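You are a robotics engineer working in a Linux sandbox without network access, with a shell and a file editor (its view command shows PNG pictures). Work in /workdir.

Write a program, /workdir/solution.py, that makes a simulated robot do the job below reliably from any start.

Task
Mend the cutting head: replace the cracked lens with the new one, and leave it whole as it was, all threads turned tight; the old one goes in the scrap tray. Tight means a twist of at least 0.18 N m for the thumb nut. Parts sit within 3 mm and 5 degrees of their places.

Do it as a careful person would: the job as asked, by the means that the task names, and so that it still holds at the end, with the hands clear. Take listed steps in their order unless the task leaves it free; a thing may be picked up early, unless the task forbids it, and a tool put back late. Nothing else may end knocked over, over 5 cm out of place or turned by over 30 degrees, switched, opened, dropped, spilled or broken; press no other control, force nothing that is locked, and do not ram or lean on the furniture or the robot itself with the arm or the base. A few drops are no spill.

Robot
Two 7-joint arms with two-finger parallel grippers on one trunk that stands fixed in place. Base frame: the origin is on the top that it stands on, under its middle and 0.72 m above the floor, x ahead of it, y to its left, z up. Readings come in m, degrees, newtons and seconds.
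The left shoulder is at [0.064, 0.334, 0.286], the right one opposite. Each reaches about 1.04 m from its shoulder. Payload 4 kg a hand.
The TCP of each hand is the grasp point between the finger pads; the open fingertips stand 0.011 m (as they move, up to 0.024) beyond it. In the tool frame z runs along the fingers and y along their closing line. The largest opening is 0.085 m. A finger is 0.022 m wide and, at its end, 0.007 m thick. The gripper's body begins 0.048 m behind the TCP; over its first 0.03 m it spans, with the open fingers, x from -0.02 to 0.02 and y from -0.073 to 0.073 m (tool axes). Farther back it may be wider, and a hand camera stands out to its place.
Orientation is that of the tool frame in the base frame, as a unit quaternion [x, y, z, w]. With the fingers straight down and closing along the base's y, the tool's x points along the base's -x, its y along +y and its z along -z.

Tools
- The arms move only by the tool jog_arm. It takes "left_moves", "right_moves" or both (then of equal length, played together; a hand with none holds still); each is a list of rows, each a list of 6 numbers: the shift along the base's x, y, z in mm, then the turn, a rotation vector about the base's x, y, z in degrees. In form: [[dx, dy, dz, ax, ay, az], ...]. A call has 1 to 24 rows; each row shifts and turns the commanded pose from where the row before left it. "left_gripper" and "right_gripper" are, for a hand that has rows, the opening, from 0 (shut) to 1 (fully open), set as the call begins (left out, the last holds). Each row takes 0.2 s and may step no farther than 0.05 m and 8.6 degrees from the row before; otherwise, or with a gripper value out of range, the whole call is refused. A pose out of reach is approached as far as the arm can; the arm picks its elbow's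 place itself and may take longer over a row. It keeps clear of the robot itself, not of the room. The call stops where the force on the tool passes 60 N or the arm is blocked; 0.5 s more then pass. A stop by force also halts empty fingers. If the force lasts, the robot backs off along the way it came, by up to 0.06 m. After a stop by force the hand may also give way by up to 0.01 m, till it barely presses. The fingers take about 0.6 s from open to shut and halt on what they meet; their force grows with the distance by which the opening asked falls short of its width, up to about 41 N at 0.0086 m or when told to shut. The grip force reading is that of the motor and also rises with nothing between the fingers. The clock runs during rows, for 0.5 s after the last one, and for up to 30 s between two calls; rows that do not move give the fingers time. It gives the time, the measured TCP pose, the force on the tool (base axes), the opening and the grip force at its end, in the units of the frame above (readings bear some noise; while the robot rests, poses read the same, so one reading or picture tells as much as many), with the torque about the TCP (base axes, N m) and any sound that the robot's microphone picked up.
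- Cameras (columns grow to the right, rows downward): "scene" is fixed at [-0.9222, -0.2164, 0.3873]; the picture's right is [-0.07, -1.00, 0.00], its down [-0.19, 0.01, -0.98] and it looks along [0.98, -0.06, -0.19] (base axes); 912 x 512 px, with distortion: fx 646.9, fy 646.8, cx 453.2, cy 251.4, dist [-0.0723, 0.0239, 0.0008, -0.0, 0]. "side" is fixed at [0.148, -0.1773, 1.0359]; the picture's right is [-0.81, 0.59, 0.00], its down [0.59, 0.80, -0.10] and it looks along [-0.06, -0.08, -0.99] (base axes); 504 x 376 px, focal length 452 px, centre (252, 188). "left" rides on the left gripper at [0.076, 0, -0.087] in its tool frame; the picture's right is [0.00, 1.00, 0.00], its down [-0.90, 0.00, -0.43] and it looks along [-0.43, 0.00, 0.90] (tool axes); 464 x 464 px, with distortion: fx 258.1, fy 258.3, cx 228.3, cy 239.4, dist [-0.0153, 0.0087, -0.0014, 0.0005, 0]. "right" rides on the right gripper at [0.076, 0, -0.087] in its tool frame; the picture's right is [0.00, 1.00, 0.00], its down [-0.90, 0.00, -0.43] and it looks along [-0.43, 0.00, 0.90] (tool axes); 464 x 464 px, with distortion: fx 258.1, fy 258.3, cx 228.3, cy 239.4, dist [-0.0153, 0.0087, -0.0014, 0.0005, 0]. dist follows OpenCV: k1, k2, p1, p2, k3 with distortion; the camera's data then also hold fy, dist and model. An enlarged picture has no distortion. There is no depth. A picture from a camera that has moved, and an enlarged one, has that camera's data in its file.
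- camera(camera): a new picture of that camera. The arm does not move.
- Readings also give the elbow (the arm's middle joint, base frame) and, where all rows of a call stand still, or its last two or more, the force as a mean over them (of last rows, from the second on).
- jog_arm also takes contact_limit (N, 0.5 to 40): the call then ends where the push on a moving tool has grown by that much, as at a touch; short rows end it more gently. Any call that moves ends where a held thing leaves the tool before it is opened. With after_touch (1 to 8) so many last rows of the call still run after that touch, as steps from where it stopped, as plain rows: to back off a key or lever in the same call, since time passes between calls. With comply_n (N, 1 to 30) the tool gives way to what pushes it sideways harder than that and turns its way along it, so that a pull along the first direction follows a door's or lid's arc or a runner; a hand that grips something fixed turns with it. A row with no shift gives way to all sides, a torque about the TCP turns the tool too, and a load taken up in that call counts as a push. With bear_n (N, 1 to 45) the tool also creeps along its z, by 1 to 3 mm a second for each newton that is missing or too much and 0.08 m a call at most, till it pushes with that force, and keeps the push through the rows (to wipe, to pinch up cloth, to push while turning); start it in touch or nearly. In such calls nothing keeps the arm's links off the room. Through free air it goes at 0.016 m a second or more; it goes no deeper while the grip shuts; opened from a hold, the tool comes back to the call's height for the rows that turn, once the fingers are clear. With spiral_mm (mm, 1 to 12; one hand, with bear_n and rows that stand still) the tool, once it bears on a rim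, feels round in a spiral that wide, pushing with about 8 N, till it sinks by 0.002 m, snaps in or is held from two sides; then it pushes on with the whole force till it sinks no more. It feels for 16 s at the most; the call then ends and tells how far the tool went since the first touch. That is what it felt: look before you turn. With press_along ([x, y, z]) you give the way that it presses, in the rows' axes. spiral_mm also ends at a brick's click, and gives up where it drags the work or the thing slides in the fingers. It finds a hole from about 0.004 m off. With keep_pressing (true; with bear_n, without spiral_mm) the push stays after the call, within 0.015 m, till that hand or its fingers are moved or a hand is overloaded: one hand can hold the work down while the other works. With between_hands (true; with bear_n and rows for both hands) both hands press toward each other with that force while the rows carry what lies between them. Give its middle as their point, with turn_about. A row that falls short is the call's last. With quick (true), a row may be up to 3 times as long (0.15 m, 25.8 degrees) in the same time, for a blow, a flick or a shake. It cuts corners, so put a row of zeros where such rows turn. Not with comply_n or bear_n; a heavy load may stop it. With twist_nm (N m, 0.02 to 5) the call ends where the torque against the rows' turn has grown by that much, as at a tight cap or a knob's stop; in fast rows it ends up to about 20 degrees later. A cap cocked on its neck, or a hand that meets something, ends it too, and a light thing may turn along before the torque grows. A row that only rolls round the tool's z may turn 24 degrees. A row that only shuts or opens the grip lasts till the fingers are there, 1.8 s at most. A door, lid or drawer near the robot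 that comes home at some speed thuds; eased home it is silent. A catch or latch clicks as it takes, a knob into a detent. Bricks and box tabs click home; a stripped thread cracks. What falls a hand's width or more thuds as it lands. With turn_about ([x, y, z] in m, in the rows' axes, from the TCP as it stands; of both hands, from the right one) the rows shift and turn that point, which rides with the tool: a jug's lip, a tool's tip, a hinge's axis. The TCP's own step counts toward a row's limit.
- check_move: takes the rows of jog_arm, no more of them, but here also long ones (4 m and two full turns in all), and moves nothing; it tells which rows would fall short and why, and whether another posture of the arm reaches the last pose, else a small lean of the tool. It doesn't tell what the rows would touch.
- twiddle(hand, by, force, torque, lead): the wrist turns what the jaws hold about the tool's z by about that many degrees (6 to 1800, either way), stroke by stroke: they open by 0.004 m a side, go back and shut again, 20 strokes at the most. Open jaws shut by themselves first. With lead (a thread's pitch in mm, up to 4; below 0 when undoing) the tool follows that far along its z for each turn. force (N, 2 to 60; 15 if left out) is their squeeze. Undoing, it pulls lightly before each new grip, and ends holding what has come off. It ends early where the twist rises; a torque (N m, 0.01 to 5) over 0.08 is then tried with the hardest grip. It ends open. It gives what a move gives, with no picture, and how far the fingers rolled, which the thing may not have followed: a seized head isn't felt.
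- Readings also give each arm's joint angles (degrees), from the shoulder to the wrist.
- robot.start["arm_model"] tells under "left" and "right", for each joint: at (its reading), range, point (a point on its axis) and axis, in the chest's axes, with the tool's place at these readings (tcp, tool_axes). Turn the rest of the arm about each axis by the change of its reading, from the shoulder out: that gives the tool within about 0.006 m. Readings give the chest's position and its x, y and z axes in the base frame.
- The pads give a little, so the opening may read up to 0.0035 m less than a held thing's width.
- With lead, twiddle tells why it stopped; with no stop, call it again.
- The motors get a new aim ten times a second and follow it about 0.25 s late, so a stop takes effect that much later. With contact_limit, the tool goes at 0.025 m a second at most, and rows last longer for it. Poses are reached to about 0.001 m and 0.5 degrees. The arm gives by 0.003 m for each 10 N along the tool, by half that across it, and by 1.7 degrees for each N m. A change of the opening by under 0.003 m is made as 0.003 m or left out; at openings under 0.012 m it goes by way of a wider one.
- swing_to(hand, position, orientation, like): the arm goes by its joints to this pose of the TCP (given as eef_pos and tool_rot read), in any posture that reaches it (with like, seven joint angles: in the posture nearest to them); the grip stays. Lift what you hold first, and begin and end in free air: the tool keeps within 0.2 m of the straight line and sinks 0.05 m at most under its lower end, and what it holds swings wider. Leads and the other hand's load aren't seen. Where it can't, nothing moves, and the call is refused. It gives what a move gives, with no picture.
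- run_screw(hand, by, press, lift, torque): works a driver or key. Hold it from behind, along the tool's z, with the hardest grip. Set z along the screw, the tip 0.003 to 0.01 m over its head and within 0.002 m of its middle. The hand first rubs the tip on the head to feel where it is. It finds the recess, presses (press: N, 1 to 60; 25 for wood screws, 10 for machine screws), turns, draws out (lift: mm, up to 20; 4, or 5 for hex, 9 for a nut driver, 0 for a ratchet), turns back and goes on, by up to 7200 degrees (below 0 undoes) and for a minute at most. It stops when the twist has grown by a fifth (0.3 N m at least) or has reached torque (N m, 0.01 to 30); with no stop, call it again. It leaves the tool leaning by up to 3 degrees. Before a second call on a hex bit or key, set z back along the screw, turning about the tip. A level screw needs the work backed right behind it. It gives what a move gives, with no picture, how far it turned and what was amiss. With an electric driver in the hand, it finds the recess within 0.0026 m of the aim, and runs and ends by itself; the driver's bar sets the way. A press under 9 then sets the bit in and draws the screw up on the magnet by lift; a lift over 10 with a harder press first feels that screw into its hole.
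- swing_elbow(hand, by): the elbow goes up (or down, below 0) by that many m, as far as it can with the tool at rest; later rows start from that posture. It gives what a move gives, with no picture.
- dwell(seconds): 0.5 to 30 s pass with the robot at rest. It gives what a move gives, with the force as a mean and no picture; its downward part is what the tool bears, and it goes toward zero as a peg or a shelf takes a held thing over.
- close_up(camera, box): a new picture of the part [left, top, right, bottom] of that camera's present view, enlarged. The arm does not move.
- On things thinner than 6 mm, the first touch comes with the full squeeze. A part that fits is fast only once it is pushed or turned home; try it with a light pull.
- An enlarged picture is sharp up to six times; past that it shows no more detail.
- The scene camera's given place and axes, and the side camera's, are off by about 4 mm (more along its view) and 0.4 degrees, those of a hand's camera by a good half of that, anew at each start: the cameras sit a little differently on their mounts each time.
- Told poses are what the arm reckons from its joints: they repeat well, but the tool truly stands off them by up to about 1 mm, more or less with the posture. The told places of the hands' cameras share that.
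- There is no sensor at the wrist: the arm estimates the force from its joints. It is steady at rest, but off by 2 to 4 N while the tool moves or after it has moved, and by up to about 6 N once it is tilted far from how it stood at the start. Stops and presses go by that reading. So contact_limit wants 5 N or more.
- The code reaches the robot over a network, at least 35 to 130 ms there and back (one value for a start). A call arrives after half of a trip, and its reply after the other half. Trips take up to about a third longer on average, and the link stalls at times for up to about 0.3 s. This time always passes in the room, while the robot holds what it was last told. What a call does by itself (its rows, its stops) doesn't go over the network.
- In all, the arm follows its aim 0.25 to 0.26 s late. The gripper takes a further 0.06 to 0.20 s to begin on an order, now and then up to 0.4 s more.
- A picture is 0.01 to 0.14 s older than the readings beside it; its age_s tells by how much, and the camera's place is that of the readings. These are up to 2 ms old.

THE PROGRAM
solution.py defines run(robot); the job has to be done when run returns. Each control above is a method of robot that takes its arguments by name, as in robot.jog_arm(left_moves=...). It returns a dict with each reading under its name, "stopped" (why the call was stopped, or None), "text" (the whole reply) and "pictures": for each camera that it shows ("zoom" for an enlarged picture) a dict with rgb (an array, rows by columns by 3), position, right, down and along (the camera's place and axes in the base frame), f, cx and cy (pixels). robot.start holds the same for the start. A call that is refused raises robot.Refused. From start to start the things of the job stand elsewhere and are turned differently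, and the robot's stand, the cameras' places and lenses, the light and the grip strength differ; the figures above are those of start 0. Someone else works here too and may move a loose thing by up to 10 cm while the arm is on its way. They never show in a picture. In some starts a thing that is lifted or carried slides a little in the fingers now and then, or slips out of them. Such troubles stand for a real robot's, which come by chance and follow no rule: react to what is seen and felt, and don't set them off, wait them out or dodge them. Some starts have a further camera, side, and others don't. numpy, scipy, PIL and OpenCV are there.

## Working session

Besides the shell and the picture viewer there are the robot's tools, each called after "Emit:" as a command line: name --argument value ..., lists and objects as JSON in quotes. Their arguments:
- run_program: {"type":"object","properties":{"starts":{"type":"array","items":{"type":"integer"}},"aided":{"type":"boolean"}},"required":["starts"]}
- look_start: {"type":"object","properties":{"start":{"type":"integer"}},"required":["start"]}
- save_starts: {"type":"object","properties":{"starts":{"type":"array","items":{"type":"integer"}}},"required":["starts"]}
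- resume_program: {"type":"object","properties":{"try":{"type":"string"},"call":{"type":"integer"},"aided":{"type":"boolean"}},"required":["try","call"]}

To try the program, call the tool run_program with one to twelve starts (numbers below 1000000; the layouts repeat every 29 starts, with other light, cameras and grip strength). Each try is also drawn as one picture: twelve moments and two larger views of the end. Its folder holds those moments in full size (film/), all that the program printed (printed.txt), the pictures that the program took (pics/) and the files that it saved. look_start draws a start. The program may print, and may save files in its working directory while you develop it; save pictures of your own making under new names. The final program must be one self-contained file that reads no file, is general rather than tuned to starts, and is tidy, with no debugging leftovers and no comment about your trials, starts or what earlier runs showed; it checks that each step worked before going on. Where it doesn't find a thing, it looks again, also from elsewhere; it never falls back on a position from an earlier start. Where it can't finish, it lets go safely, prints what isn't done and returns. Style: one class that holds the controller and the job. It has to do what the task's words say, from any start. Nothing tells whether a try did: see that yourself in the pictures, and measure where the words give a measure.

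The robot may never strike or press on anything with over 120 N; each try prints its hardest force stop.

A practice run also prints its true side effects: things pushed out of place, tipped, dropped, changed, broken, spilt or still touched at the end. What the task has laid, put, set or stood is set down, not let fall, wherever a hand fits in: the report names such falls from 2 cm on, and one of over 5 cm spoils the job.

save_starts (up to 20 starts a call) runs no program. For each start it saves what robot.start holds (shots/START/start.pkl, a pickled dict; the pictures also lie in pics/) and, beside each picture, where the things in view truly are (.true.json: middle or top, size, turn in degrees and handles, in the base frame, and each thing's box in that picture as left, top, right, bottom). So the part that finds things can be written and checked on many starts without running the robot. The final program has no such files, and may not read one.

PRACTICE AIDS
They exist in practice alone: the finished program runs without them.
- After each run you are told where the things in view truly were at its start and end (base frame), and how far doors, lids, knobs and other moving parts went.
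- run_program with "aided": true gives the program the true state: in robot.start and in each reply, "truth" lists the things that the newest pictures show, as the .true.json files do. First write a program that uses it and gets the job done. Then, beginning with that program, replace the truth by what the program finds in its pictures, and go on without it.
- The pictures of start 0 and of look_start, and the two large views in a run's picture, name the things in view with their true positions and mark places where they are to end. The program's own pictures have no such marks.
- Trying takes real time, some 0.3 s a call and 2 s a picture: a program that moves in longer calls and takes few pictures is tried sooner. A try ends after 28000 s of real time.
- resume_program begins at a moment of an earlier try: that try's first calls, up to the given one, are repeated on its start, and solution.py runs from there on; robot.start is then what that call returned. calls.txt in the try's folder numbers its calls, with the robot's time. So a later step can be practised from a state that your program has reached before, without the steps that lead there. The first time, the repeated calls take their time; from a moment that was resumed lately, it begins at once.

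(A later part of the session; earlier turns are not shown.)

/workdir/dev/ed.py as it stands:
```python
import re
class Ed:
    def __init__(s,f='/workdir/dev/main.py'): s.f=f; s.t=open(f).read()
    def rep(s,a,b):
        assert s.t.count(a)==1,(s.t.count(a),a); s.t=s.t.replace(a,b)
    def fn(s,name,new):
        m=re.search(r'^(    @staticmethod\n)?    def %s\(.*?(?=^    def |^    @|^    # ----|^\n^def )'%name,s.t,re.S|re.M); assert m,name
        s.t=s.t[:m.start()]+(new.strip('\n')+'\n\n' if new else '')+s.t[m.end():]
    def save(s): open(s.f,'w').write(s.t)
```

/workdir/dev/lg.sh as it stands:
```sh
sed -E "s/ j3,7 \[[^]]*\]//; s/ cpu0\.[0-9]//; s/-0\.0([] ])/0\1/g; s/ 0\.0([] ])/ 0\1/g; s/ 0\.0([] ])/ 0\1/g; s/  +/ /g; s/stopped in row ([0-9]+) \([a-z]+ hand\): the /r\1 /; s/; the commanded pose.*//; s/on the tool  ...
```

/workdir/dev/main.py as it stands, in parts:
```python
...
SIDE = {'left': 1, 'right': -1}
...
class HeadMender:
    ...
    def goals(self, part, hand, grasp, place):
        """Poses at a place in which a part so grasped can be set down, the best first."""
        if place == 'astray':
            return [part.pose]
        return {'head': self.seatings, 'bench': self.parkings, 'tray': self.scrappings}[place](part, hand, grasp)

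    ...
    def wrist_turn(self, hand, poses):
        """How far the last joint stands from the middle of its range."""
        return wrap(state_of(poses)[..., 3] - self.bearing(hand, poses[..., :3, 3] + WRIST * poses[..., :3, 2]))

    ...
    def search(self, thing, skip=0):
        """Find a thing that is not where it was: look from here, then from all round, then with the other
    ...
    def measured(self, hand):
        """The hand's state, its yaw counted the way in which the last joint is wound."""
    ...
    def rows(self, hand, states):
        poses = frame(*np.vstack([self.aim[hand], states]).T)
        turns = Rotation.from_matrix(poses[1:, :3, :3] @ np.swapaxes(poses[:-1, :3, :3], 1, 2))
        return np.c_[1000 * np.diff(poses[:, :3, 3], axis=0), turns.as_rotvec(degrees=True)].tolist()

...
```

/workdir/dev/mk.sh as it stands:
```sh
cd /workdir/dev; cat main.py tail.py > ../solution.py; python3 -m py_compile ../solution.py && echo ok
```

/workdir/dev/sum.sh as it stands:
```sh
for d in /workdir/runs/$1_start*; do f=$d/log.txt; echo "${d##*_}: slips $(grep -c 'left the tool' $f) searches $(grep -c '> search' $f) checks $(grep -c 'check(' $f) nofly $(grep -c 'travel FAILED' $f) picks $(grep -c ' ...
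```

```bash
cd /workdir/dev; cat > e_.py <<'E'
from ed import Ed
e=Ed()
e.rep('''        cost = np.hypot(pitch, roll) - 1000 * np.minimum(gap, 0.014) + 0.03 * np.abs(self.wrist_turn(hand, poses @ grasp))
''','''        cost = np.hypot(pitch, roll) - 1000 * np.minimum(gap, 0.014)
        cost += 0.03 * np.abs(self.wrist_turn(hand, poses @ grasp))
''')
e.rep('''        paths = {hand: self.rows(hand, np.linspace(self.aim[hand], goal, count + 1)[1:]) for hand, goal in goals.items()}
''','''        paths = {hand: self.rows(hand, np.linspace(self.aim[hand], goals[hand], count + 1)[1:]) for hand in SIDE}
''')
e.rep('''                self.aim[hand] = way[np.linalg.norm((way - self.measured(hand)) * np.repeat((1000, 1), 3), axis=1).argmin()]
''','''                gaps = np.linalg.norm((way - self.measured(hand)) * np.repeat((1000, 1), 3), axis=1)
                self.aim[hand] = way[gaps.argmin()]
''')
e.save()
E
python3 e_.py; sed -i 's/swings \$(grep -c/leant $(grep -c "leant on" $f) elbow $(grep -c " raise_elbow<" $f) swings $(grep -c/' sum.sh; sh mk.sh; cp main.py main_031.py; rm -rf ../keep
```

```text
ok
```

Emit:
run_program --starts '[174,175,176,177,178,179,180,181,182,183,184,185]' --aided true

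```text
start 174: the program ran to its end; ended at 1033 s after 807 calls; force stops 0; side effects: none; picture: runs/031_start174/film.png
truly, at the start (base frame, m): new lens middle [0.023, -0.177, 0.006], turned 125.0 degrees; spacer plate middle [0.177, -0.276, 0.053], turned -45.0 degrees; window cell middle [0.177, -0.276, 0.064], turned -45.0 degrees; nozzle block middle [0.177, -0.276, 0.086], turned -45.0 degrees; thumb nut middle [0.153, -0.252, 0.101], turned -45.0 degrees; thumb nut middle [0.201, -0.3, 0.101], turned -45.0 degrees; cracked lens middle [0.177, -0.276, 0.042], turned -45.0 degrees; scrap top [0.308, -0.414, 0.004], turned -81.0 degrees; scrap tray middle [0.308, -0.414, 0.015], turned -81.0 degrees; leaflet middle [0.275, 0.002, 0.133], turned -38.0 degrees
truly, at the end (base frame, m): new lens middle [0.177, -0.276, 0.042], turned 135.0 degrees; spacer plate middle [0.177, -0.276, 0.053], turned -45.0 degrees; window cell middle [0.177, -0.276, 0.064], turned -45.0 degrees; nozzle block middle [0.178, -0.276, 0.086], turned -45.0 degrees; thumb nut middle [0.153, -0.252, 0.101], turned -111.0 degrees; thumb nut middle [0.201, -0.3, 0.101], turned -118.0 degrees; cracked lens middle [0.309, -0.415, 0.01], turned -81.0 degrees; scrap top [0.308, -0.414, 0.004], turned -81.0 degrees; leaflet middle [0.275, 0.002, 0.133], turned -38.0 degrees
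The cutting head is mended.

start 175: the program ran to its end; ended at 1147 s after 841 calls; force stops 0; side effects: none; picture: runs/031_start175/film.png
truly, at the start (base frame, m): new lens middle [0.344, 0.281, 0.006], turned -144.0 degrees; spacer plate middle [0.22, 0.37, 0.053], turned 90.0 degrees; window cell middle [0.22, 0.37, 0.064], turned 90.0 degrees; nozzle block middle [0.22, 0.37, 0.086], turned 90.0 degrees; thumb nut middle [0.22, 0.336, 0.101], turned 90.0 degrees; thumb nut middle [0.22, 0.404, 0.101], turned 90.0 degrees; cracked lens middle [0.22, 0.37, 0.042], turned 90.0 degrees; scrap top [0.172, 0.508, 0.004], turned 115.0 degrees; red lead middle [0.32, -0.118, 0.003]; purple lead middle [0.24, -0.118, 0.003]; blue lead middle [0.16, -0.118, 0.003]; scrap tray middle [0.172, 0.508, 0.015], turned 115.0 degrees; red plug middle [0.341, -0.226, 0.006], turned 180.0 degrees; red plug middle [0.299, -0.226, 0.006], turned 180.0 degrees; purple plug middle [0.261, -0.229, 0.006], turned 180.0 degrees
truly, at the end (base frame, m): new lens middle [0.22, 0.37, 0.042], turned -90.0 degrees; spacer plate middle [0.22, 0.371, 0.053], turned 90.0 degrees; window cell middle [0.22, 0.37, 0.064], turned 90.0 degrees; nozzle block middle [0.22, 0.371, 0.086], turned 90.0 degrees; thumb nut middle [0.22, 0.336, 0.101], turned 127.0 degrees; thumb nut middle [0.22, 0.404, 0.101], turned 49.0 degrees; cracked lens middle [0.171, 0.507, 0.01], turned 85.0 degrees; scrap top [0.172, 0.508, 0.004], turned 115.0 degrees; leaflet middle [-0.145, 0.445, 0.133], turned 94.0 degrees; red plug middle [0.341, -0.226, 0.006], turned 180.0 degrees; red plug middle [0.299, -0.226, 0.006], turned 180.0 degrees; purple plug middle [0.261, -0.229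, 0.006], turned 180.0 degrees; purple plug middle [0.219, -0.229, 0.006], turned 180.0 degrees; red lead middle [0.32, -0.118, 0.003]; blue plug middle [0.181, -0.228, 0.007], turned 180.0 degrees; purple lead middle [0.24, -0.118, 0.003]
The cutting head is mended.

start 176: the program ran to its end; ended at 935 s after 761 calls; force stops 0; side effects: none; picture: runs/031_start176/film.png
truly, at the start (base frame, m): new lens middle [0.092, -0.187, 0.006], turned -124.0 degrees; spacer plate middle [0.177, -0.276, 0.053], turned -45.0 degrees; window cell middle [0.177, -0.276, 0.064], turned -45.0 degrees; nozzle block middle [0.177, -0.276, 0.086], turned -45.0 degrees; thumb nut middle [0.153, -0.252, 0.101], turned -45.0 degrees; thumb nut middle [0.201, -0.3, 0.101], turned -45.0 degrees; cracked lens middle [0.177, -0.276, 0.042], turned -45.0 degrees; scrap top [0.31, -0.364, 0.004], turned -78.0 degrees; leaflet middle [0.348, -0.026, 0.133], turned -28.0 degrees; scrap tray middle [0.31, -0.364, 0.015], turned -78.0 degrees
truly, at the end (base frame, m): new lens middle [0.177, -0.276, 0.042], turned -45.0 degrees; spacer plate middle [0.177, -0.276, 0.053], turned -45.0 degrees; window cell middle [0.177, -0.276, 0.064], turned -45.0 degrees; nozzle block middle [0.177, -0.276, 0.086], turned -45.0 degrees; thumb nut middle [0.153, -0.252, 0.101], turned 42.0 degrees; thumb nut middle [0.201, -0.3, 0.101], turned -117.0 degrees; cracked lens middle [0.31, -0.364, 0.01], turned -78.0 degrees; scrap top [0.31, -0.364, 0.004], turned -78.0 degrees; leaflet middle [0.348, -0.026, 0.133], turned -28.0 degrees
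The cutting head is mended.

start 177: the program ran to its end; ended at 914 s after 750 calls; force stops 0; side effects: none; picture: runs/031_start177/film.png
truly, at the start (base frame, m): new lens middle [0.218, -0.094, 0.006], turned -64.0 degrees; spacer plate middle [0.177, -0.276, 0.053], turned -45.0 degrees; window cell middle [0.177, -0.276, 0.064], turned -45.0 degrees; nozzle block middle [0.177, -0.276, 0.086], turned -45.0 degrees; thumb nut middle [0.153, -0.252, 0.101], turned -45.0 degrees; thumb nut middle [0.201, -0.3, 0.101], turned -45.0 degrees; cracked lens middle [0.177, -0.276, 0.042], turned -45.0 degrees; scrap top [0.32, -0.275, 0.004], turned -56.0 degrees; leaflet middle [0.447, -0.071, 0.133], turned -48.0 degrees; scrap tray middle [0.32, -0.275, 0.015], turned -56.0 degrees
truly, at the end (base frame, m): new lens middle [0.177, -0.276, 0.042], turned -45.0 degrees; spacer plate middle [0.178, -0.276, 0.053], turned -45.0 degrees; window cell middle [0.177, -0.276, 0.064], turned -45.0 degrees; nozzle block middle [0.177, -0.276, 0.086], turned -45.0 degrees; thumb nut middle [0.153, -0.252, 0.101], turned -91.0 degrees; thumb nut middle [0.201, -0.3, 0.101], turned 165.0 degrees; cracked lens middle [0.322, -0.274, 0.01], turned -56.0 degrees; scrap top [0.32, -0.275, 0.004], turned -56.0 degrees
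The cutting head is mended.

start 178: the program ran to its end; ended at 831 s after 576 calls; force stops 0; side effects: none; picture: runs/031_start178/film.png
truly, at the start (base frame, m): new lens middle [0.204, -0.013, 0.006], turned 124.0 degrees; spacer plate middle [0.22, 0.27, 0.053], turned 90.0 degrees; window cell middle [0.22, 0.27, 0.064], turned 90.0 degrees; nozzle block middle [0.22, 0.27, 0.086], turned 90.0 degrees; thumb nut middle [0.22, 0.236, 0.101], turned 90.0 degrees; thumb nut middle [0.22, 0.304, 0.101], turned 90.0 degrees; cracked lens middle [0.22, 0.27, 0.042], turned 90.0 degrees; scrap top [0.206, 0.442, 0.004], turned 123.0 degrees; red lead middle [0.32, -0.218, 0.003]; purple lead middle [0.24, -0.218, 0.003]; scrap tray middle [0.206, 0.442, 0.015], turned 123.0 degrees
truly, at the end (base frame, m): new lens middle [0.22, 0.27, 0.042], turned 90.0 degrees; spacer plate middle [0.22, 0.271, 0.053], turned 90.0 degrees; window cell middle [0.22, 0.27, 0.064], turned 90.0 degrees; nozzle block middle [0.22, 0.27, 0.086], turned 90.0 degrees; thumb nut middle [0.22, 0.236, 0.101], turned 110.0 degrees; thumb nut middle [0.22, 0.304, 0.101], turned 116.0 degrees; cracked lens middle [0.213, 0.431, 0.01], turned 93.0 degrees; scrap top [0.206, 0.442, 0.004], turned 123.0 degrees; red lead middle [0.32, -0.218, 0.003]; red plug middle [0.341, -0.326, 0.006], turned 180.0 degrees; red plug middle [0.299, -0.326, 0.006], turned 180.0 degrees; purple lead middle [0.24, -0.218, 0.003]; purple plug middle [0.261, -0.329, 0.006], turned 180.0 degrees; purple plug middle [0.219, -0.329, 0.006], turned 180.0 degrees; blue plug middle [0.181, -0.328, 0.007], turned 180.0 degrees; blue lead middle [0.16, -0.218, 0.003]
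The cutting head is mended.

start 179: the program ran to its end; ended at 788 s after 571 calls; force stops 0; side effects: none; picture: runs/031_start179/film.png
truly, at the start (base frame, m): new lens middle [0.297, 0.155, 0.006], turned 37.0 degrees; spacer plate middle [0.22, 0.22, 0.053], turned 90.0 degrees; window cell middle [0.22, 0.22, 0.064], turned 90.0 degrees; nozzle block middle [0.22, 0.22, 0.086], turned 90.0 degrees; thumb nut middle [0.22, 0.186, 0.101], turned 90.0 degrees; thumb nut middle [0.22, 0.254, 0.101], turned 90.0 degrees; cracked lens middle [0.22, 0.22, 0.042], turned 90.0 degrees; scrap top [0.264, 0.433, 0.004], turned 107.0 degrees; scrap tray middle [0.264, 0.433, 0.015], turned 107.0 degrees; red lead middle [0.32, -0.268, 0.003]
truly, at the end (base frame, m): new lens middle [0.22, 0.22, 0.042], turned 90.0 degrees; spacer plate middle [0.22, 0.22, 0.053], turned 90.0 degrees; window cell middle [0.22, 0.22, 0.064], turned 90.0 degrees; nozzle block middle [0.22, 0.22, 0.086], turned 90.0 degrees; thumb nut middle [0.22, 0.186, 0.101], turned 111.0 degrees; thumb nut middle [0.22, 0.254, 0.101], turned 117.0 degrees; cracked lens middle [0.265, 0.424, 0.01], turned 76.0 degrees; scrap top [0.264, 0.433, 0.004], turned 107.0 degrees; red lead middle [0.32, -0.268, 0.003]; purple lead middle [0.24, -0.268, 0.003]; red plug middle [0.341, -0.376, 0.006], turned 180.0 degrees; red plug middle [0.299, -0.376, 0.006], turned 180.0 degrees; purple plug middle [0.261, -0.379, 0.006], turned 180.0 degrees; purple plug middle [0.219, -0.379, 0.006], turned 180.0 degrees; blue lead middle [0.16, -0.268, 0.003]; blue plug middle [0.181, -0.378, 0.007], turned 180.0 degrees
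The cutting head is mended.

start 180: the program ran to its end; ended at 939 s after 762 calls; force stops 0; side effects: none; picture: runs/031_start180/film.png
truly, at the start (base frame, m): new lens middle [0.114, -0.146, 0.006], turned 104.0 degrees; spacer plate middle [0.177, -0.276, 0.053], turned -45.0 degrees; window cell middle [0.177, -0.276, 0.064], turned -45.0 degrees; nozzle block middle [0.177, -0.276, 0.086], turned -45.0 degrees; thumb nut middle [0.153, -0.252, 0.101], turned -45.0 degrees; thumb nut middle [0.201, -0.3, 0.101], turned -45.0 degrees; cracked lens middle [0.177, -0.276, 0.042], turned -45.0 degrees; scrap top [0.326, -0.474, 0.004], turned -28.0 degrees; leaflet middle [0.455, -0.17, 0.133], turned -41.0 degrees; scrap tray middle [0.326, -0.474, 0.015], turned -28.0 degrees
truly, at the end (base frame, m): new lens middle [0.177, -0.276, 0.042], turned 135.0 degrees; spacer plate middle [0.177, -0.276, 0.053], turned -45.0 degrees; window cell middle [0.177, -0.276, 0.064], turned -45.0 degrees; nozzle block middle [0.177, -0.276, 0.086], turned -45.0 degrees; thumb nut middle [0.153, -0.252, 0.101], turned -113.0 degrees; thumb nut middle [0.201, -0.3, 0.101], turned -110.0 degrees; cracked lens middle [0.326, -0.471, 0.01], turned 121.0 degrees; scrap top [0.326, -0.474, 0.004], turned -28.0 degrees
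The cutting head is mended.

start 181: the program ran to its end; ended at 922 s after 769 calls; force stops 0; side effects: none; picture: runs/031_start181/film.png
truly, at the start (base frame, m): new lens middle [0.211, -0.135, 0.006], turned 60.0 degrees; spacer plate middle [0.177, -0.276, 0.053], turned -45.0 degrees; window cell middle [0.177, -0.276, 0.064], turned -45.0 degrees; nozzle block middle [0.177, -0.276, 0.086], turned -45.0 degrees; thumb nut middle [0.153, -0.252, 0.101], turned -45.0 degrees; thumb nut middle [0.201, -0.3, 0.101], turned -45.0 degrees; cracked lens middle [0.177, -0.276, 0.042], turned -45.0 degrees; scrap top [0.218, -0.452, 0.004], turned -55.0 degrees; leaflet middle [0.398, 0.015, 0.133], turned -44.0 degrees; scrap tray middle [0.218, -0.452, 0.015], turned -55.0 degrees
truly, at the end (base frame, m): new lens middle [0.177, -0.276, 0.042], turned 135.0 degrees; spacer plate middle [0.177, -0.276, 0.053], turned -45.0 degrees; window cell middle [0.177, -0.276, 0.064], turned -45.0 degrees; nozzle block middle [0.177, -0.276, 0.086], turned -45.0 degrees; thumb nut middle [0.153, -0.252, 0.101], turned -111.0 degrees; thumb nut middle [0.201, -0.3, 0.101], turned -136.0 degrees; cracked lens middle [0.21, -0.444, 0.01], turned -86.0 degrees; scrap top [0.218, -0.452, 0.004], turned -55.0 degrees; leaflet middle [0.398, 0.015, 0.133], turned -44.0 degrees
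The cutting head is mended.

start 182: the program ran to its end; ended at 816 s after 597 calls; force stops 0; side effects: none; picture: runs/031_start182/film.png
truly, at the start (base frame, m): new lens middle [0.413, -0.087, 0.006], turned 49.0 degrees; spacer plate middle [0.42, 0.07, 0.053], turned 90.0 degrees; window cell middle [0.42, 0.07, 0.064], turned 90.0 degrees; nozzle block middle [0.42, 0.07, 0.086], turned 90.0 degrees; thumb nut middle [0.42, 0.036, 0.101], turned 90.0 degrees; thumb nut middle [0.42, 0.104, 0.101], turned 90.0 degrees; cracked lens middle [0.42, 0.07, 0.042], turned 90.0 degrees; scrap top [0.453, 0.275, 0.004], turned 57.0 degrees; scrap tray middle [0.453, 0.275, 0.015], turned 57.0 degrees; leaflet middle [0.172, 0.025, 0.133], turned 87.0 degrees
truly, at the end (base frame, m): new lens middle [0.42, 0.07, 0.042], turned 90.0 degrees; spacer plate middle [0.42, 0.069, 0.053], turned 90.0 degrees; window cell middle [0.42, 0.07, 0.064], turned 90.0 degrees; nozzle block middle [0.42, 0.07, 0.086], turned 90.0 degrees; thumb nut middle [0.42, 0.036, 0.101], turned 130.0 degrees; thumb nut middle [0.42, 0.104, 0.101], turned 100.0 degrees; cracked lens middle [0.454, 0.279, 0.01], turned -123.0 degrees; scrap top [0.453, 0.275, 0.004], turned 57.0 degrees; scrap tray middle [0.453, 0.275, 0.015], turned 57.0 degrees; leaflet middle [0.172, 0.025, 0.133], turned 87.0 degrees
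The cutting head is mended.

start 183: the program ran to its end; ended at 815 s after 574 calls; force stops 0; side effects: none; picture: runs/031_start183/film.png
truly, at the start (base frame, m): new lens middle [0.272, -0.165, 0.006], turned -143.0 degrees; spacer plate middle [0.22, 0.07, 0.053], turned 90.0 degrees; window cell middle [0.22, 0.07, 0.064], turned 90.0 degrees; nozzle block middle [0.22, 0.07, 0.086], turned 90.0 degrees; thumb nut middle [0.22, 0.036, 0.101], turned 90.0 degrees; thumb nut middle [0.22, 0.104, 0.101], turned 90.0 degrees; cracked lens middle [0.22, 0.07, 0.042], turned 90.0 degrees; scrap top [0.21, 0.263, 0.004], turned 101.0 degrees; scrap tray middle [0.21, 0.263, 0.015], turned 101.0 degrees
truly, at the end (base frame, m): new lens middle [0.22, 0.07, 0.042], turned -90.0 degrees; spacer plate middle [0.22, 0.071, 0.053], turned 90.0 degrees; window cell middle [0.22, 0.071, 0.064], turned 90.0 degrees; nozzle block middle [0.22, 0.07, 0.086], turned 90.0 degrees; thumb nut middle [0.22, 0.036, 0.101], turned 128.0 degrees; thumb nut middle [0.22, 0.104, 0.101], turned 114.0 degrees; cracked lens middle [0.208, 0.276, 0.01], turned -49.0 degrees; scrap top [0.21, 0.263, 0.004], turned 101.0 degrees; scrap tray middle [0.21, 0.263, 0.015], turned 101.0 degrees; blue plug middle [0.139, -0.528, 0.007], turned 180.0 degrees; blue plug middle [0.181, -0.528, 0.007], turned 180.0 degrees
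The cutting head is mended.

start 184: the program ran to its end; ended at 946 s after 783 calls; force stops 0; side effects: none; picture: runs/031_start184/film.png
truly, at the start (base frame, m): new lens middle [0.1, -0.208, 0.006], turned 58.0 degrees; spacer plate middle [0.177, -0.276, 0.053], turned -45.0 degrees; window cell middle [0.177, -0.276, 0.064], turned -45.0 degrees; nozzle block middle [0.177, -0.276, 0.086], turned -45.0 degrees; thumb nut middle [0.153, -0.252, 0.101], turned -45.0 degrees; thumb nut middle [0.201, -0.3, 0.101], turned -45.0 degrees; cracked lens middle [0.177, -0.276, 0.042], turned -45.0 degrees; scrap top [0.408, -0.381, 0.004], turned -28.0 degrees; leaflet middle [0.334, -0.039, 0.133], turned -46.0 degrees; scrap tray middle [0.408, -0.381, 0.015], turned -28.0 degrees
truly, at the end (base frame, m): new lens middle [0.177, -0.276, 0.042], turned -45.0 degrees; spacer plate middle [0.177, -0.276, 0.053], turned -45.0 degrees; window cell middle [0.177, -0.276, 0.064], turned -45.0 degrees; nozzle block middle [0.177, -0.276, 0.086], turned -45.0 degrees; thumb nut middle [0.153, -0.252, 0.101], turned -13.0 degrees; thumb nut middle [0.201, -0.3, 0.101], turned -137.0 degrees; cracked lens middle [0.396, -0.375, 0.01], turned -58.0 degrees; scrap top [0.408, -0.381, 0.004], turned -28.0 degrees; leaflet middle [0.334, -0.039, 0.133], turned -46.0 degrees
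The cutting head is mended.

start 185: the program ran to its end; ended at 980 s after 787 calls; force stops 0; side effects: none; picture: runs/031_start185/film.png
truly, at the start (base frame, m): new lens middle [0.046, -0.147, 0.006], turned -174.0 degrees; spacer plate middle [0.177, -0.276, 0.053], turned -45.0 degrees; window cell middle [0.177, -0.276, 0.064], turned -45.0 degrees; nozzle block middle [0.177, -0.276, 0.086], turned -45.0 degrees; thumb nut middle [0.153, -0.252, 0.101], turned -45.0 degrees; thumb nut middle [0.201, -0.3, 0.101], turned -45.0 degrees; cracked lens middle [0.177, -0.276, 0.042], turned -45.0 degrees; scrap top [0.361, -0.354, 0.004], turned -75.0 degrees; leaflet middle [0.385, -0.026, 0.133], turned -39.0 degrees; scrap tray middle [0.361, -0.354, 0.015], turned -75.0 degrees
truly, at the end (base frame, m): new lens middle [0.177, -0.276, 0.042], turned -45.0 degrees; spacer plate middle [0.177, -0.276, 0.053], turned -45.0 degrees; window cell middle [0.177, -0.276, 0.064], turned -45.0 degrees; nozzle block middle [0.177, -0.276, 0.086], turned -45.0 degrees; thumb nut middle [0.153, -0.252, 0.101], turned -6.0 degrees; thumb nut middle [0.201, -0.3, 0.101], turned 175.0 degrees; cracked lens middle [0.364, -0.35, 0.01], turned -75.0 degrees; scrap top [0.361, -0.354, 0.004], turned -75.0 degrees; leaflet middle [0.385, -0.026, 0.133], turned -39.0 degrees
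The cutting head is mended.
```

```bash
cd /workdir; sh dev/sum.sh 031
```

```text
start174: slips 0 searches 1 checks 0 nofly 0 picks 13 spiral 0 leant 0 elbow 2 swings 5 
start175: slips 1 searches 2 checks 6 nofly 1 picks 15 spiral 0 leant 0 elbow 0 swings 1 
start176: slips 1 searches 1 checks 0 nofly 0 picks 12 spiral 1 leant 0 elbow 0 swings 1 
start177: slips 0 searches 0 checks 0 nofly 0 picks 12 spiral 0 leant 0 elbow 0 swings 1 
start178: slips 0 searches 0 checks 0 nofly 0 picks 12 spiral 0 leant 0 elbow 0 swings 1 
start179: slips 0 searches 0 checks 0 nofly 0 picks 12 spiral 0 leant 0 elbow 0 swings 1 
start180: slips 0 searches 0 checks 1 nofly 1 picks 12 spiral 0 leant 0 elbow 0 swings 1 
start181: slips 0 searches 0 checks 0 nofly 0 picks 12 spiral 0 leant 0 elbow 1 swings 1 
start182: slips 0 searches 0 checks 0 nofly 0 picks 12 spiral 0 leant 0 elbow 2 swings 1 
start183: slips 0 searches 0 checks 0 nofly 0 picks 12 spiral 0 leant 0 elbow 7 swings 1 
start184: slips 0 searches 0 checks 2 nofly 1 picks 12 spiral 1 leant 0 elbow 2 swings 1 
start185: slips 0 searches 1 checks 1 nofly 0 picks 14 spiral 0 leant 0 elbow 0 swings 1 
```

```bash
cd /workdir; cat > dev/tq.py <<'E'
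import re,glob,numpy as np,sys,cv2
R=[]
for f in sorted(sum((glob.glob('runs/%s_*/log.txt'%a) for a in sys.argv[1:]),[])):
    T=[]
    for l in open(f):
        g=re.match(r'#\d+ \d+s \w turn<screw \[(.*?)\] F \[(.*?)\] T(\S+)',l)
        if g: T.append(float(g.group(3)))
        g=re.match(r' +> screw (\w+) idle (\S+)',l)
        if g: R.append((f[5:-8],g.group(1),np.array(T)-float(g.group(2)))); T=[]
ok=[r for r in R if r[1]=='True']; print(len(R),len(ok))
L=np.array([r[2][-60:] if len(r[2])>=60 else np.r_[np.full(60-len(r[2]),np.nan),r[2]] for r in ok])
print('mean by step from end',np.nanmean(L,0)[::-1][:30].round(2))
print('last8',np.percentile(L[:,-8:].mean(1),[0,5,25,50,75,100]).round(2),'running',np.nanpercentile([r[2][:5].mean() for r in ok],[0,50,100]).round(2))
print('n steps',np.percentile([len(r[2]) for r in ok],[0,25,50,75,95,100]))
for r in sorted(ok,key=lambda r:-len(r[2]))[:4]: print(r[0],len(r[2]),np.convolve(r[2],np.ones(6)/6,'valid')[::6].round(2))
E
python3 dev/tq.py 022 027 029 031; sh dev/lg.sh runs/031_start174/log.txt | grep "> [asp]\|STOP\|FAILED\|swing\|elbow" | cut -c1-120 | sed -n 14,50p
```

```text
90 90
mean by step from end [ 0.34  0.27  0.28  0.3   0.3   0.27  0.28  0.25  0.2   0.17  0.14  0.09
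  0.    0.05  0.06  0.03  0.04  0.03  0.03  0.02  0.01  0.02  0.01  0.01
  0.01 -0.    0.    0.    0.02  0.02]
last8 [0.19 0.22 0.26 0.29 0.31 0.39] running [-0.09  0.01  0.13]
n steps [ 29.   33.   35.5  47.   54.  161. ]
027_start151 161 [-0.01  0.01 -0.05 -0.08 -0.02 -0.01  0.16  0.21  0.18  0.2   0.2   0.16
  0.2   0.15  0.19  0.13  0.18  0.22  0.13  0.16  0.12  0.19  0.21  0.2
  0.2   0.15]
029_start170 60 [-0.09 -0.08 -0.04  0.06  0.2   0.16  0.15  0.11  0.21  0.27]
022_start137 55 [ 0.05  0.03 -0.02  0.02  0.04 -0.03  0.28  0.12  0.31]
029_start164 55 [ 0.01  0.02 -0.05 -0.04 -0.02 -0.05  0.18  0.2   0.21]
 > pick window cell True
 > put window cell bench now bench
 > approach spacer plate -> bench via bench grasp [0.0 0 26.5 0 0 0]
 > pick spacer plate True
 > put spacer plate bench now bench
 > approach cracked lens -> tray via tray grasp [-1.7 0 27.6 0 -6.0 0]
 > pick cracked lens True
 > put cracked lens tray now tray
 > approach new lens -> head via head grasp [0.0 0 26.5 0 0 0]
 > pick new lens True
 > put new lens head now head
 > approach spacer plate -> head via head grasp [0.0 0 26.5 0 0 0]
 > pick spacer plate False
 > search spacer plate cpu1.6
#385 515s l swing<take_turn [37.9 742.5 367.6 72.4 1.0 -0.4] F [-1.8 -2.0 1.1] T0.28 w44.5 e67 
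#386 520s r swing<take_turn [340.1 -240.1 399.7 10.2 0 -0.1] F [1.3 -1.3 -0.8] T0.05 w85.2 e71 
 > approach spacer plate -> head via head grasp [-38.0 0 29.9 0 -30.0 0] cpu1.5
 > pick spacer plate True
#409 551s r raise_elbow<follow [203.4 -303.5 139.9 135.4 -30.2 0] F [1.8 0.9 0.6] T0.03 w35.2 e68 right hand out of reac
 > put spacer plate head now head
 > approach window cell -> head via head grasp [-30.0 0 29.9 0 -30.0 0]
 > pick window cell True
 > put window cell head now head
#444 596s r raise_elbow<follow [339.5 -240.0 400.8 9.8 -0.1 -0.1] F [0.6 1.0 0.8] T-0.09 w44.9 e70 right hand out of rea
#445 605s r swing<take_turn [-70.7 -721.9 367.6 -87.6 1.2 0.4] F [0.8 -0.9 0.7] T0.02 w44.9 e67 
#446 610s l swing<take_turn [340.0 239.3 399.7 -10.0 -0.3 0.1] F [0.3 -1.3 0.9] T0.29 w44.5 e71 
 > approach nozzle block -> head via head grasp [0.0 0 26.5 0 0 0]
 > pick nozzle block True
 > put nozzle block head now head
 > approach first thumb nut -> head via head grasp [0.0 0 44.8 0 0 0]
 > pick first thumb nut True
 > screw True idle 0.15
 > put first thumb nut head now head
 > approach second thumb nut -> head via head grasp [0.0 0 44.8 0 0 0]
 > pick second thumb nut True
 > screw True idle 0.15
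 > put second thumb nut head now head
```

```bash
cd /workdir; cat > dev/tq2.py <<'E'
import re,glob,numpy as np,sys
out=[]
for f in sorted(sum((glob.glob('runs/%s_*/log.txt'%a) for a in sys.argv[1:]),[])):
    T=[];row=[];run=[];pl=[]
    for l in open(f):
        g=re.match(r'#\d+ \d+s \w turn<screw \[(.*?)\] F \[(.*?)\] T(\S+)',l)
        if g: T.append(float(g.group(3)))
        g=re.match(r' +> screw True idle (\S+)',l)
        if g:
            t=np.array(T)-float(g.group(1)); k=min(range(5,len(t)-4),key=lambda k:t[:k].var()*k+t[k:].var()*(len(t)-k)); run+=list(t[:k]); pl+=list(t[k:]); row.append('%.2f(%d)'%(t[k:].mean(),len(t)-k)); T=[]; idle=g.group(1)
    if pl: out.append((np.mean(pl),f[5:-8].replace('_start',':'),'run%.2f'%np.mean(run),'idle'+idle,*row))
out.sort()
for o in out[:10]: print('%.3f'%o[0],*o[1:])
print(len(out),np.round([o[0] for o in out],2))
E
python3 dev/tq2.py 014 015 016 017 022 027 029 031; grep -l twiddle runs/*/solution.py | head; grep -h -i "twiddle\|rolled" runs/00[2-7]*/printed.txt | cut -c1-260 | head -20
```

```text
0.186 027:151 run-0.05 idle-0.09 0.18(124) 0.20(29)
0.204 029:170 run0.00 idle-0.17 0.25(12) 0.19(35)
0.204 017:130 run-0.00 idle-0.03 0.24(12) 0.19(38)
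0.215 031:182 run-0.03 idle-0.10 0.21(34) 0.24(12)
0.224 015:27 run-0.02 idle0.06 0.22(14) 0.23(13)
0.230 029:163 run0.01 idle0.07 0.24(12) 0.23(15)
0.231 016:118 run-0.02 idle-0.12 0.24(12) 0.23(27)
0.235 029:164 run-0.03 idle0.04 0.21(20) 0.30(9)
0.235 029:173 run0.02 idle0.04 0.23(14) 0.24(17)
0.240 029:156 run0.02 idle0.12 0.28(10) 0.22(16)
85 [0.19 0.2  0.2  0.22 0.22 0.23 0.23 0.24 0.24 0.24 0.24 0.24 0.24 0.24
 0.25 0.25 0.25 0.25 0.25 0.25 0.25 0.26 0.26 0.26 0.26 0.26 0.26 0.26
 0.27 0.27 0.27 0.27 0.27 0.27 0.27 0.27 0.27 0.27 0.28 0.28 0.28 0.28
 0.28 0.28 0.29 0.29 0.29 0.29 0.29 0.29 0.29 0.29 0.29 0.29 0.29 0.29
 0.3  0.3  0.3  0.3  0.3  0.3  0.3  0.3  0.3  0.31 0.31 0.31 0.31 0.32
 0.32 0.33 0.33 0.33 0.33 0.33 0.34 0.34 0.34 0.35 0.35 0.37 0.37 0.37
 0.43]
runs/004_start0/solution.py
runs/005_start0/solution.py
runs/006_start0/solution.py
runs/008_start11/solution.py
runs/008_start14/solution.py
runs/008_start27/solution.py
twiddle{'hand': 'left', 'by': -360, 'lead': -1.0} t 17.5 p [0.2023, -0.2383, 0.3034] yaw 75.78 tilt [ 0.18 -1.17] F [0.1, -0.1, 0.6] T [-0.23, 0.04, -0.02] w 0.0 32.7 q [54.3, 66.2, -106.9, 49.4, 81.9, 116.6, 175.1] stop the jaws are shut, and hold nothing
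fingers rolled: 0.0
twiddle{'hand': 'left', 'by': -1800, 'lead': -1.0} t 19.8 p [0.2023, -0.2383, 0.3034] yaw 75.78 tilt [ 0.18 -1.17] F [0.1, 0.0, 0.6] T [-0.26, 0.04, -0.02] w 0.0 33.3 q [54.3, 66.2, -106.9, 49.4, 81.9, 116.6, 175.1] stop the jaws are shut, and hold nothing
fingers rolled: 0.0
twiddle{'hand': 'left', 'by': -360, 'lead': -1.0} t 66.7 p [0.2014, -0.3002, 0.1321] yaw -45.65 tilt [0.39 0.33] F [0.0, -0.3, 0.2] T [-0.02, -0.07, 0.0] w 0.0384 0.0 q [80.3, 54.8, 7.6, 51.2, -5.9, 74.4, -28.7] stop None
     ['fingers rolled: -360.0', 'strokes: 5']
twiddle{'hand': 'left', 'by': -1800, 'lead': -1.0} t 143.2 p [0.2012, -0.2992, 0.1344] yaw 94.62 tilt [-0.01  0.32] F [0.5, 0.9, 1.6] T [0.05, 0.08, -0.12] w 0.0384 0.1 q [86.7, 55.8, 25.2, 51.5, -21.1, 76.7, -161.3] stop None
     ['fingers rolled: -860.0', 'strokes: 6']
twiddle{'hand': 'left', 'by': -1800, 'lead': -1.0} t 214.0 p [0.2014, -0.3, 0.1365] yaw 94.14 tilt [-0.64 -0.35] F [-0.7, 1.9, 0.9] T [-0.28, -0.09, 0.01] w 0.0384 0.0 q [85.4, 55.1, 22.3, 51.9, -19.5, 75.8, -161.3] stop None
     ['fingers rolled: -720.0', 'strokes: 5']
twiddle{'hand': 'left', 'by': -1800, 'lead': -1.0} t 248.4 p [0.2015, -0.3002, 0.1429] yaw 94.46 tilt [-0.07 -0.25] F [0.1, 0.8, 1.3] T [-0.25, 0.06, -0.09] w 0.0259 40.7 q [85.7, 54.8, 22.6, 51.3, -19.0, 76.6, -162.2] stop it has come off its thread and is st
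     ['fingers rolled: -360.0', 'strokes: 3', 'stopped: it has come off its thread and is still held']
```

```bash
cd /workdir; grep -h -i -A1 "twiddle.*torque" runs/006*/printed.txt runs/008*/log.txt runs/008*/printed.txt | sed -E 's/ q \[[^]]*\]//; s/ tilt \[[^]]*\]//' | cut -c1-260 | head -30; grep -h -i -A1 "twiddle" runs/008_start14/log.txt | tail -12 | cut -c1-300; ls runs | grep -v "^01[4-9]\|^02\|^03" | tr '\n' ' '
```

```text
twiddle{'hand': 'left', 'by': 1800, 'lead': 1.0, 'torque': 0.28} t 844.5 p [0.2001, -0.2992, 0.1372] yaw -130.46 F [0.1, -0.1, 1.0] T [-0.15, 0.05, -0.04] w 0.0384 0.1 stop None
     ['fingers rolled: 910.0', 'strokes: 6']
--
twiddle{'hand': 'left', 'by': 1800, 'lead': 1.0, 'torque': 0.28} t 916.2 p [0.2002, -0.2995, 0.1361] yaw -130.46 F [-0.2, 0.2, 2.2] T [-0.11, -0.13, -0.04] w 0.0384 0.2 stop None
     ['fingers rolled: 900.0', 'strokes: 6']
--
twiddle{'hand': 'left', 'by': 1800, 'lead': 1.0, 'torque': 0.28} t 967.8 p [0.2003, -0.299, 0.1354] yaw 49.18 F [-0.8, 0.3, 1.0] T [-0.33, -0.12, 0.06] w 0.0381 0.1 stop the twist at the wrist rose to the torque asked for
     ['fingers rolled: 399.0', 'strokes: 5', 'stopped: the twist at the wrist rose to the torque asked for']
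--
twiddle{'hand': 'left', 'by': 1800, 'lead': 1.0, 'torque': 0.28} t 1024.6 p [0.1521, -0.2515, 0.1406] yaw -39.52 F [-0.5, -0.1, 0.6] T [-0.2, 0.07, 0.15] w 0.0255 42.3 stop the arm has no room for the strokes
     ['fingers rolled: 284.0', 'strokes: 6', 'stopped: the arm has no room for the strokes']
--
twiddle{'hand': 'left', 'by': 1800, 'lead': 1.0, 'torque': 0.28} t 826.6 p [0.2005, -0.2997, 0.1345] yaw -130.82 F [1.2, -0.1, 0.3] T [-0.1, 0.12, 0.06] w 0.0385 0.1 stop None
     ['fingers rolled: 910.0', 'strokes: 6']
--
twiddle{'hand': 'left', 'by': 1800, 'lead': 1.0, 'torque': 0.28} t 898.0 p [0.2008, -0.2994, 0.1324] yaw -130.97 F [1.1, 0.5, -0.3] T [-0.2, 0.21, 0.02] w 0.0385 0.0 stop None
     ['fingers rolled: 900.0', 'strokes: 6']
--
twiddle{'hand': 'left', 'by': 1800, 'lead': 1.0, 'torque': 0.28} t 937.4 p [0.2002, -0.2997, 0.1316] yaw -71.04 F [0.9, 1.7, 0.4] T [-0.27, 0.09, 0.03] w 0.0385 0.1 stop the twist at the wrist rose to the torque asked for
     ['fingers rolled: 322.0', 'strokes: 4', 'stopped: the twist at the wrist rose to the torque asked for']
--
twiddle{'hand': 'left', 'by': 1800, 'lead': 1.0, 'torque': 0.28} t 1002.2 p [0.1519, -0.2514, 0.1369] yaw -60.26 F [0.8, 1.0, -0.5] T [-0.18, 0.08, 0.06] w 0.026 43.7 stop the arm has no room for the strokes
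     ['fingers rolled: 260.0', 'strokes: 6', 'stopped: the arm has no room for the strokes']
--
twiddle{'hand': 'left', 'by': 1800, 'lead': 1.0, 'torque': 0.28} t 844.5 p [0.2001, -0.2992, 0.1372] yaw -130.46 tilt [ 0.66 -0.07] F [0.1, -0.1, 1.0] T [-0.15, 0.05, -0.04] w 0.0384 0.1 q [69.3, 56.2, -22.7, 51.0, 20.1, 75.7, 42.9] stop None
     ['fingers rolled: 910.0', 'strokes: 6']
--
twiddle{'hand': 'left', 'by': 1800, 'lead': 1.0, 'torque': 0.28} t 916.2 p [0.2002, -0.2995, 0.1361] yaw -130.46 tilt [ 0.03 -0.62] F [-0.2, 0.2, 2.2] T [-0.11, -0.13, -0.04] w 0.0384 0.2 q [68.6, 56.1, -23.5, 51.6, 20.0, 75.0, 43.1] stop None
     ['fingers rolled: 900.0', 'strokes: 6']
--
twiddle{'hand': 'left', 'by': 1800, 'lead': 1.0, 'torque': 0.28} t 967.8 p [0.2003, -0.299, 0.1354] yaw 49.18 tilt [ 0.3  -0.37] F [-0.8, 0.3, 1.0] T [-0.33, -0.12, 0.06] w 0.0381 0.1 q [82.8, 54.1, 14.0, 52.7, -11.5, 73.8, -120.6] stop the twist at the wrist rose to the torque asked for
     ['fingers rolled: 399.0', 'strokes: 5', 'stopped: the twist at the wrist rose to the torque asked for']
--
twiddle{'hand': 'left', 'by': 1800, 'lead': 1.0, 'torque': 0.28} t 1024.6 p [0.1521, -0.2515, 0.1406] yaw -39.52 tilt [-0.03  0.25] F [-0.5, -0.1, 0.6] T [-0.2, 0.07, 0.15] w 0.0255 42.3 q [77.1, 46.5, -7.7, 67.7, 6.1, 66.5, -45.5] stop the arm has no room for the strokes
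     ['fingers rolled: 284.0', 'strokes: 6', 'stopped: the arm has no room for the strokes']
003_start3 004_start0 005_start0 006_start0 007_start0 008_start11 008_start14 008_start27 009_start9 010_start29 010_start30 010_start32 010_start33 010_start37 010_start39 010_start40 010_start41 010_start46 010_start49 010_start53 010_start57 011_start3 011_start9 012_start0 012_start1 012_start10 012_start11 012_start12 012_start17 012_start2 012_start20 012_start24 012_start28 012_start4 012_start8 013_start0 013_start10 013_start11 013_start12 013_start13 013_start17 013_start2 013_start22 013_start23 013_start27 013_start5 013_start9 
```

```bash
cd /workdir; python3 - <<'E'
import glob,re
for f in sorted(glob.glob('runs/0[123]*/log.txt')):
    L=[l.strip() for l in open(f) if re.search(r'> (put|pick|approach|search)|left the tool',l)]
    for i,l in enumerate(L):
        g=re.match(r'> put (.*) (tray|head) now None',l)
        if g and 'left the tool' in L[i-1]:
            nxt=next((x for x in L[i:] if x.startswith('> approach')),'')
            if g.group(1) not in nxt: print(f[5:-8],l[:45],'|',re.search(r'\S+<\S+ \[.*?\]',L[i-1]).group(0),'|',nxt[:40])
E
```

```text
016_start117 > put cracked lens tray now None cpu0.1 | follow<travel [171.5 489.7 138.3 85.6 -23.5 -0.2] | 
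017_start128 > put spacer plate head now None cpu0.0 | follow<travel [177.8 -275.4 136.6 -45.0 0.1 0.1] | 
017_start134 > put nozzle block head now None cpu0.1 | follow<travel [139.4 -180.3 136.2 -103.3 -0.1 -0.4] | 
```

```bash
cd /workdir/dev; grep -n "tight\b\|TIGHT" main.py | grep -v "roomy\|tight = self" | cut -c1-150
```

```text
47:TIGHT = ((12, 0.23), (36, 0.19))  # so many torque readings in a row with this mean, in N m
235:                               is_nut=outline == KNOB, pose=None, place=None, tight=True, misses=0, balks=Counter())
261:        undone += [f'the {nut.name} is not tightened' for nut in self.nuts if not nut.tight]
321:            if part.place == place and (part.tight or place != 'head'):
444:            part.tight = True
492:        turned, needed = 0, THREAD - 100 if nut.tight else 0
493:        nut.tight = False
505:        """Run the gripped nut down its thread, then go on in small steps till it is tight. The torque
520:                if any(len(twists) >= count and np.mean(twists[-count:]) >= twist for count, twist in TIGHT):
526:        raise RuntimeError(f'the {nut.name} does not get tight')
1448:        return np.inf if (self.clearance(cramped, points, tight) < 0.003).any() else 0.04 * len(cramped)
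```

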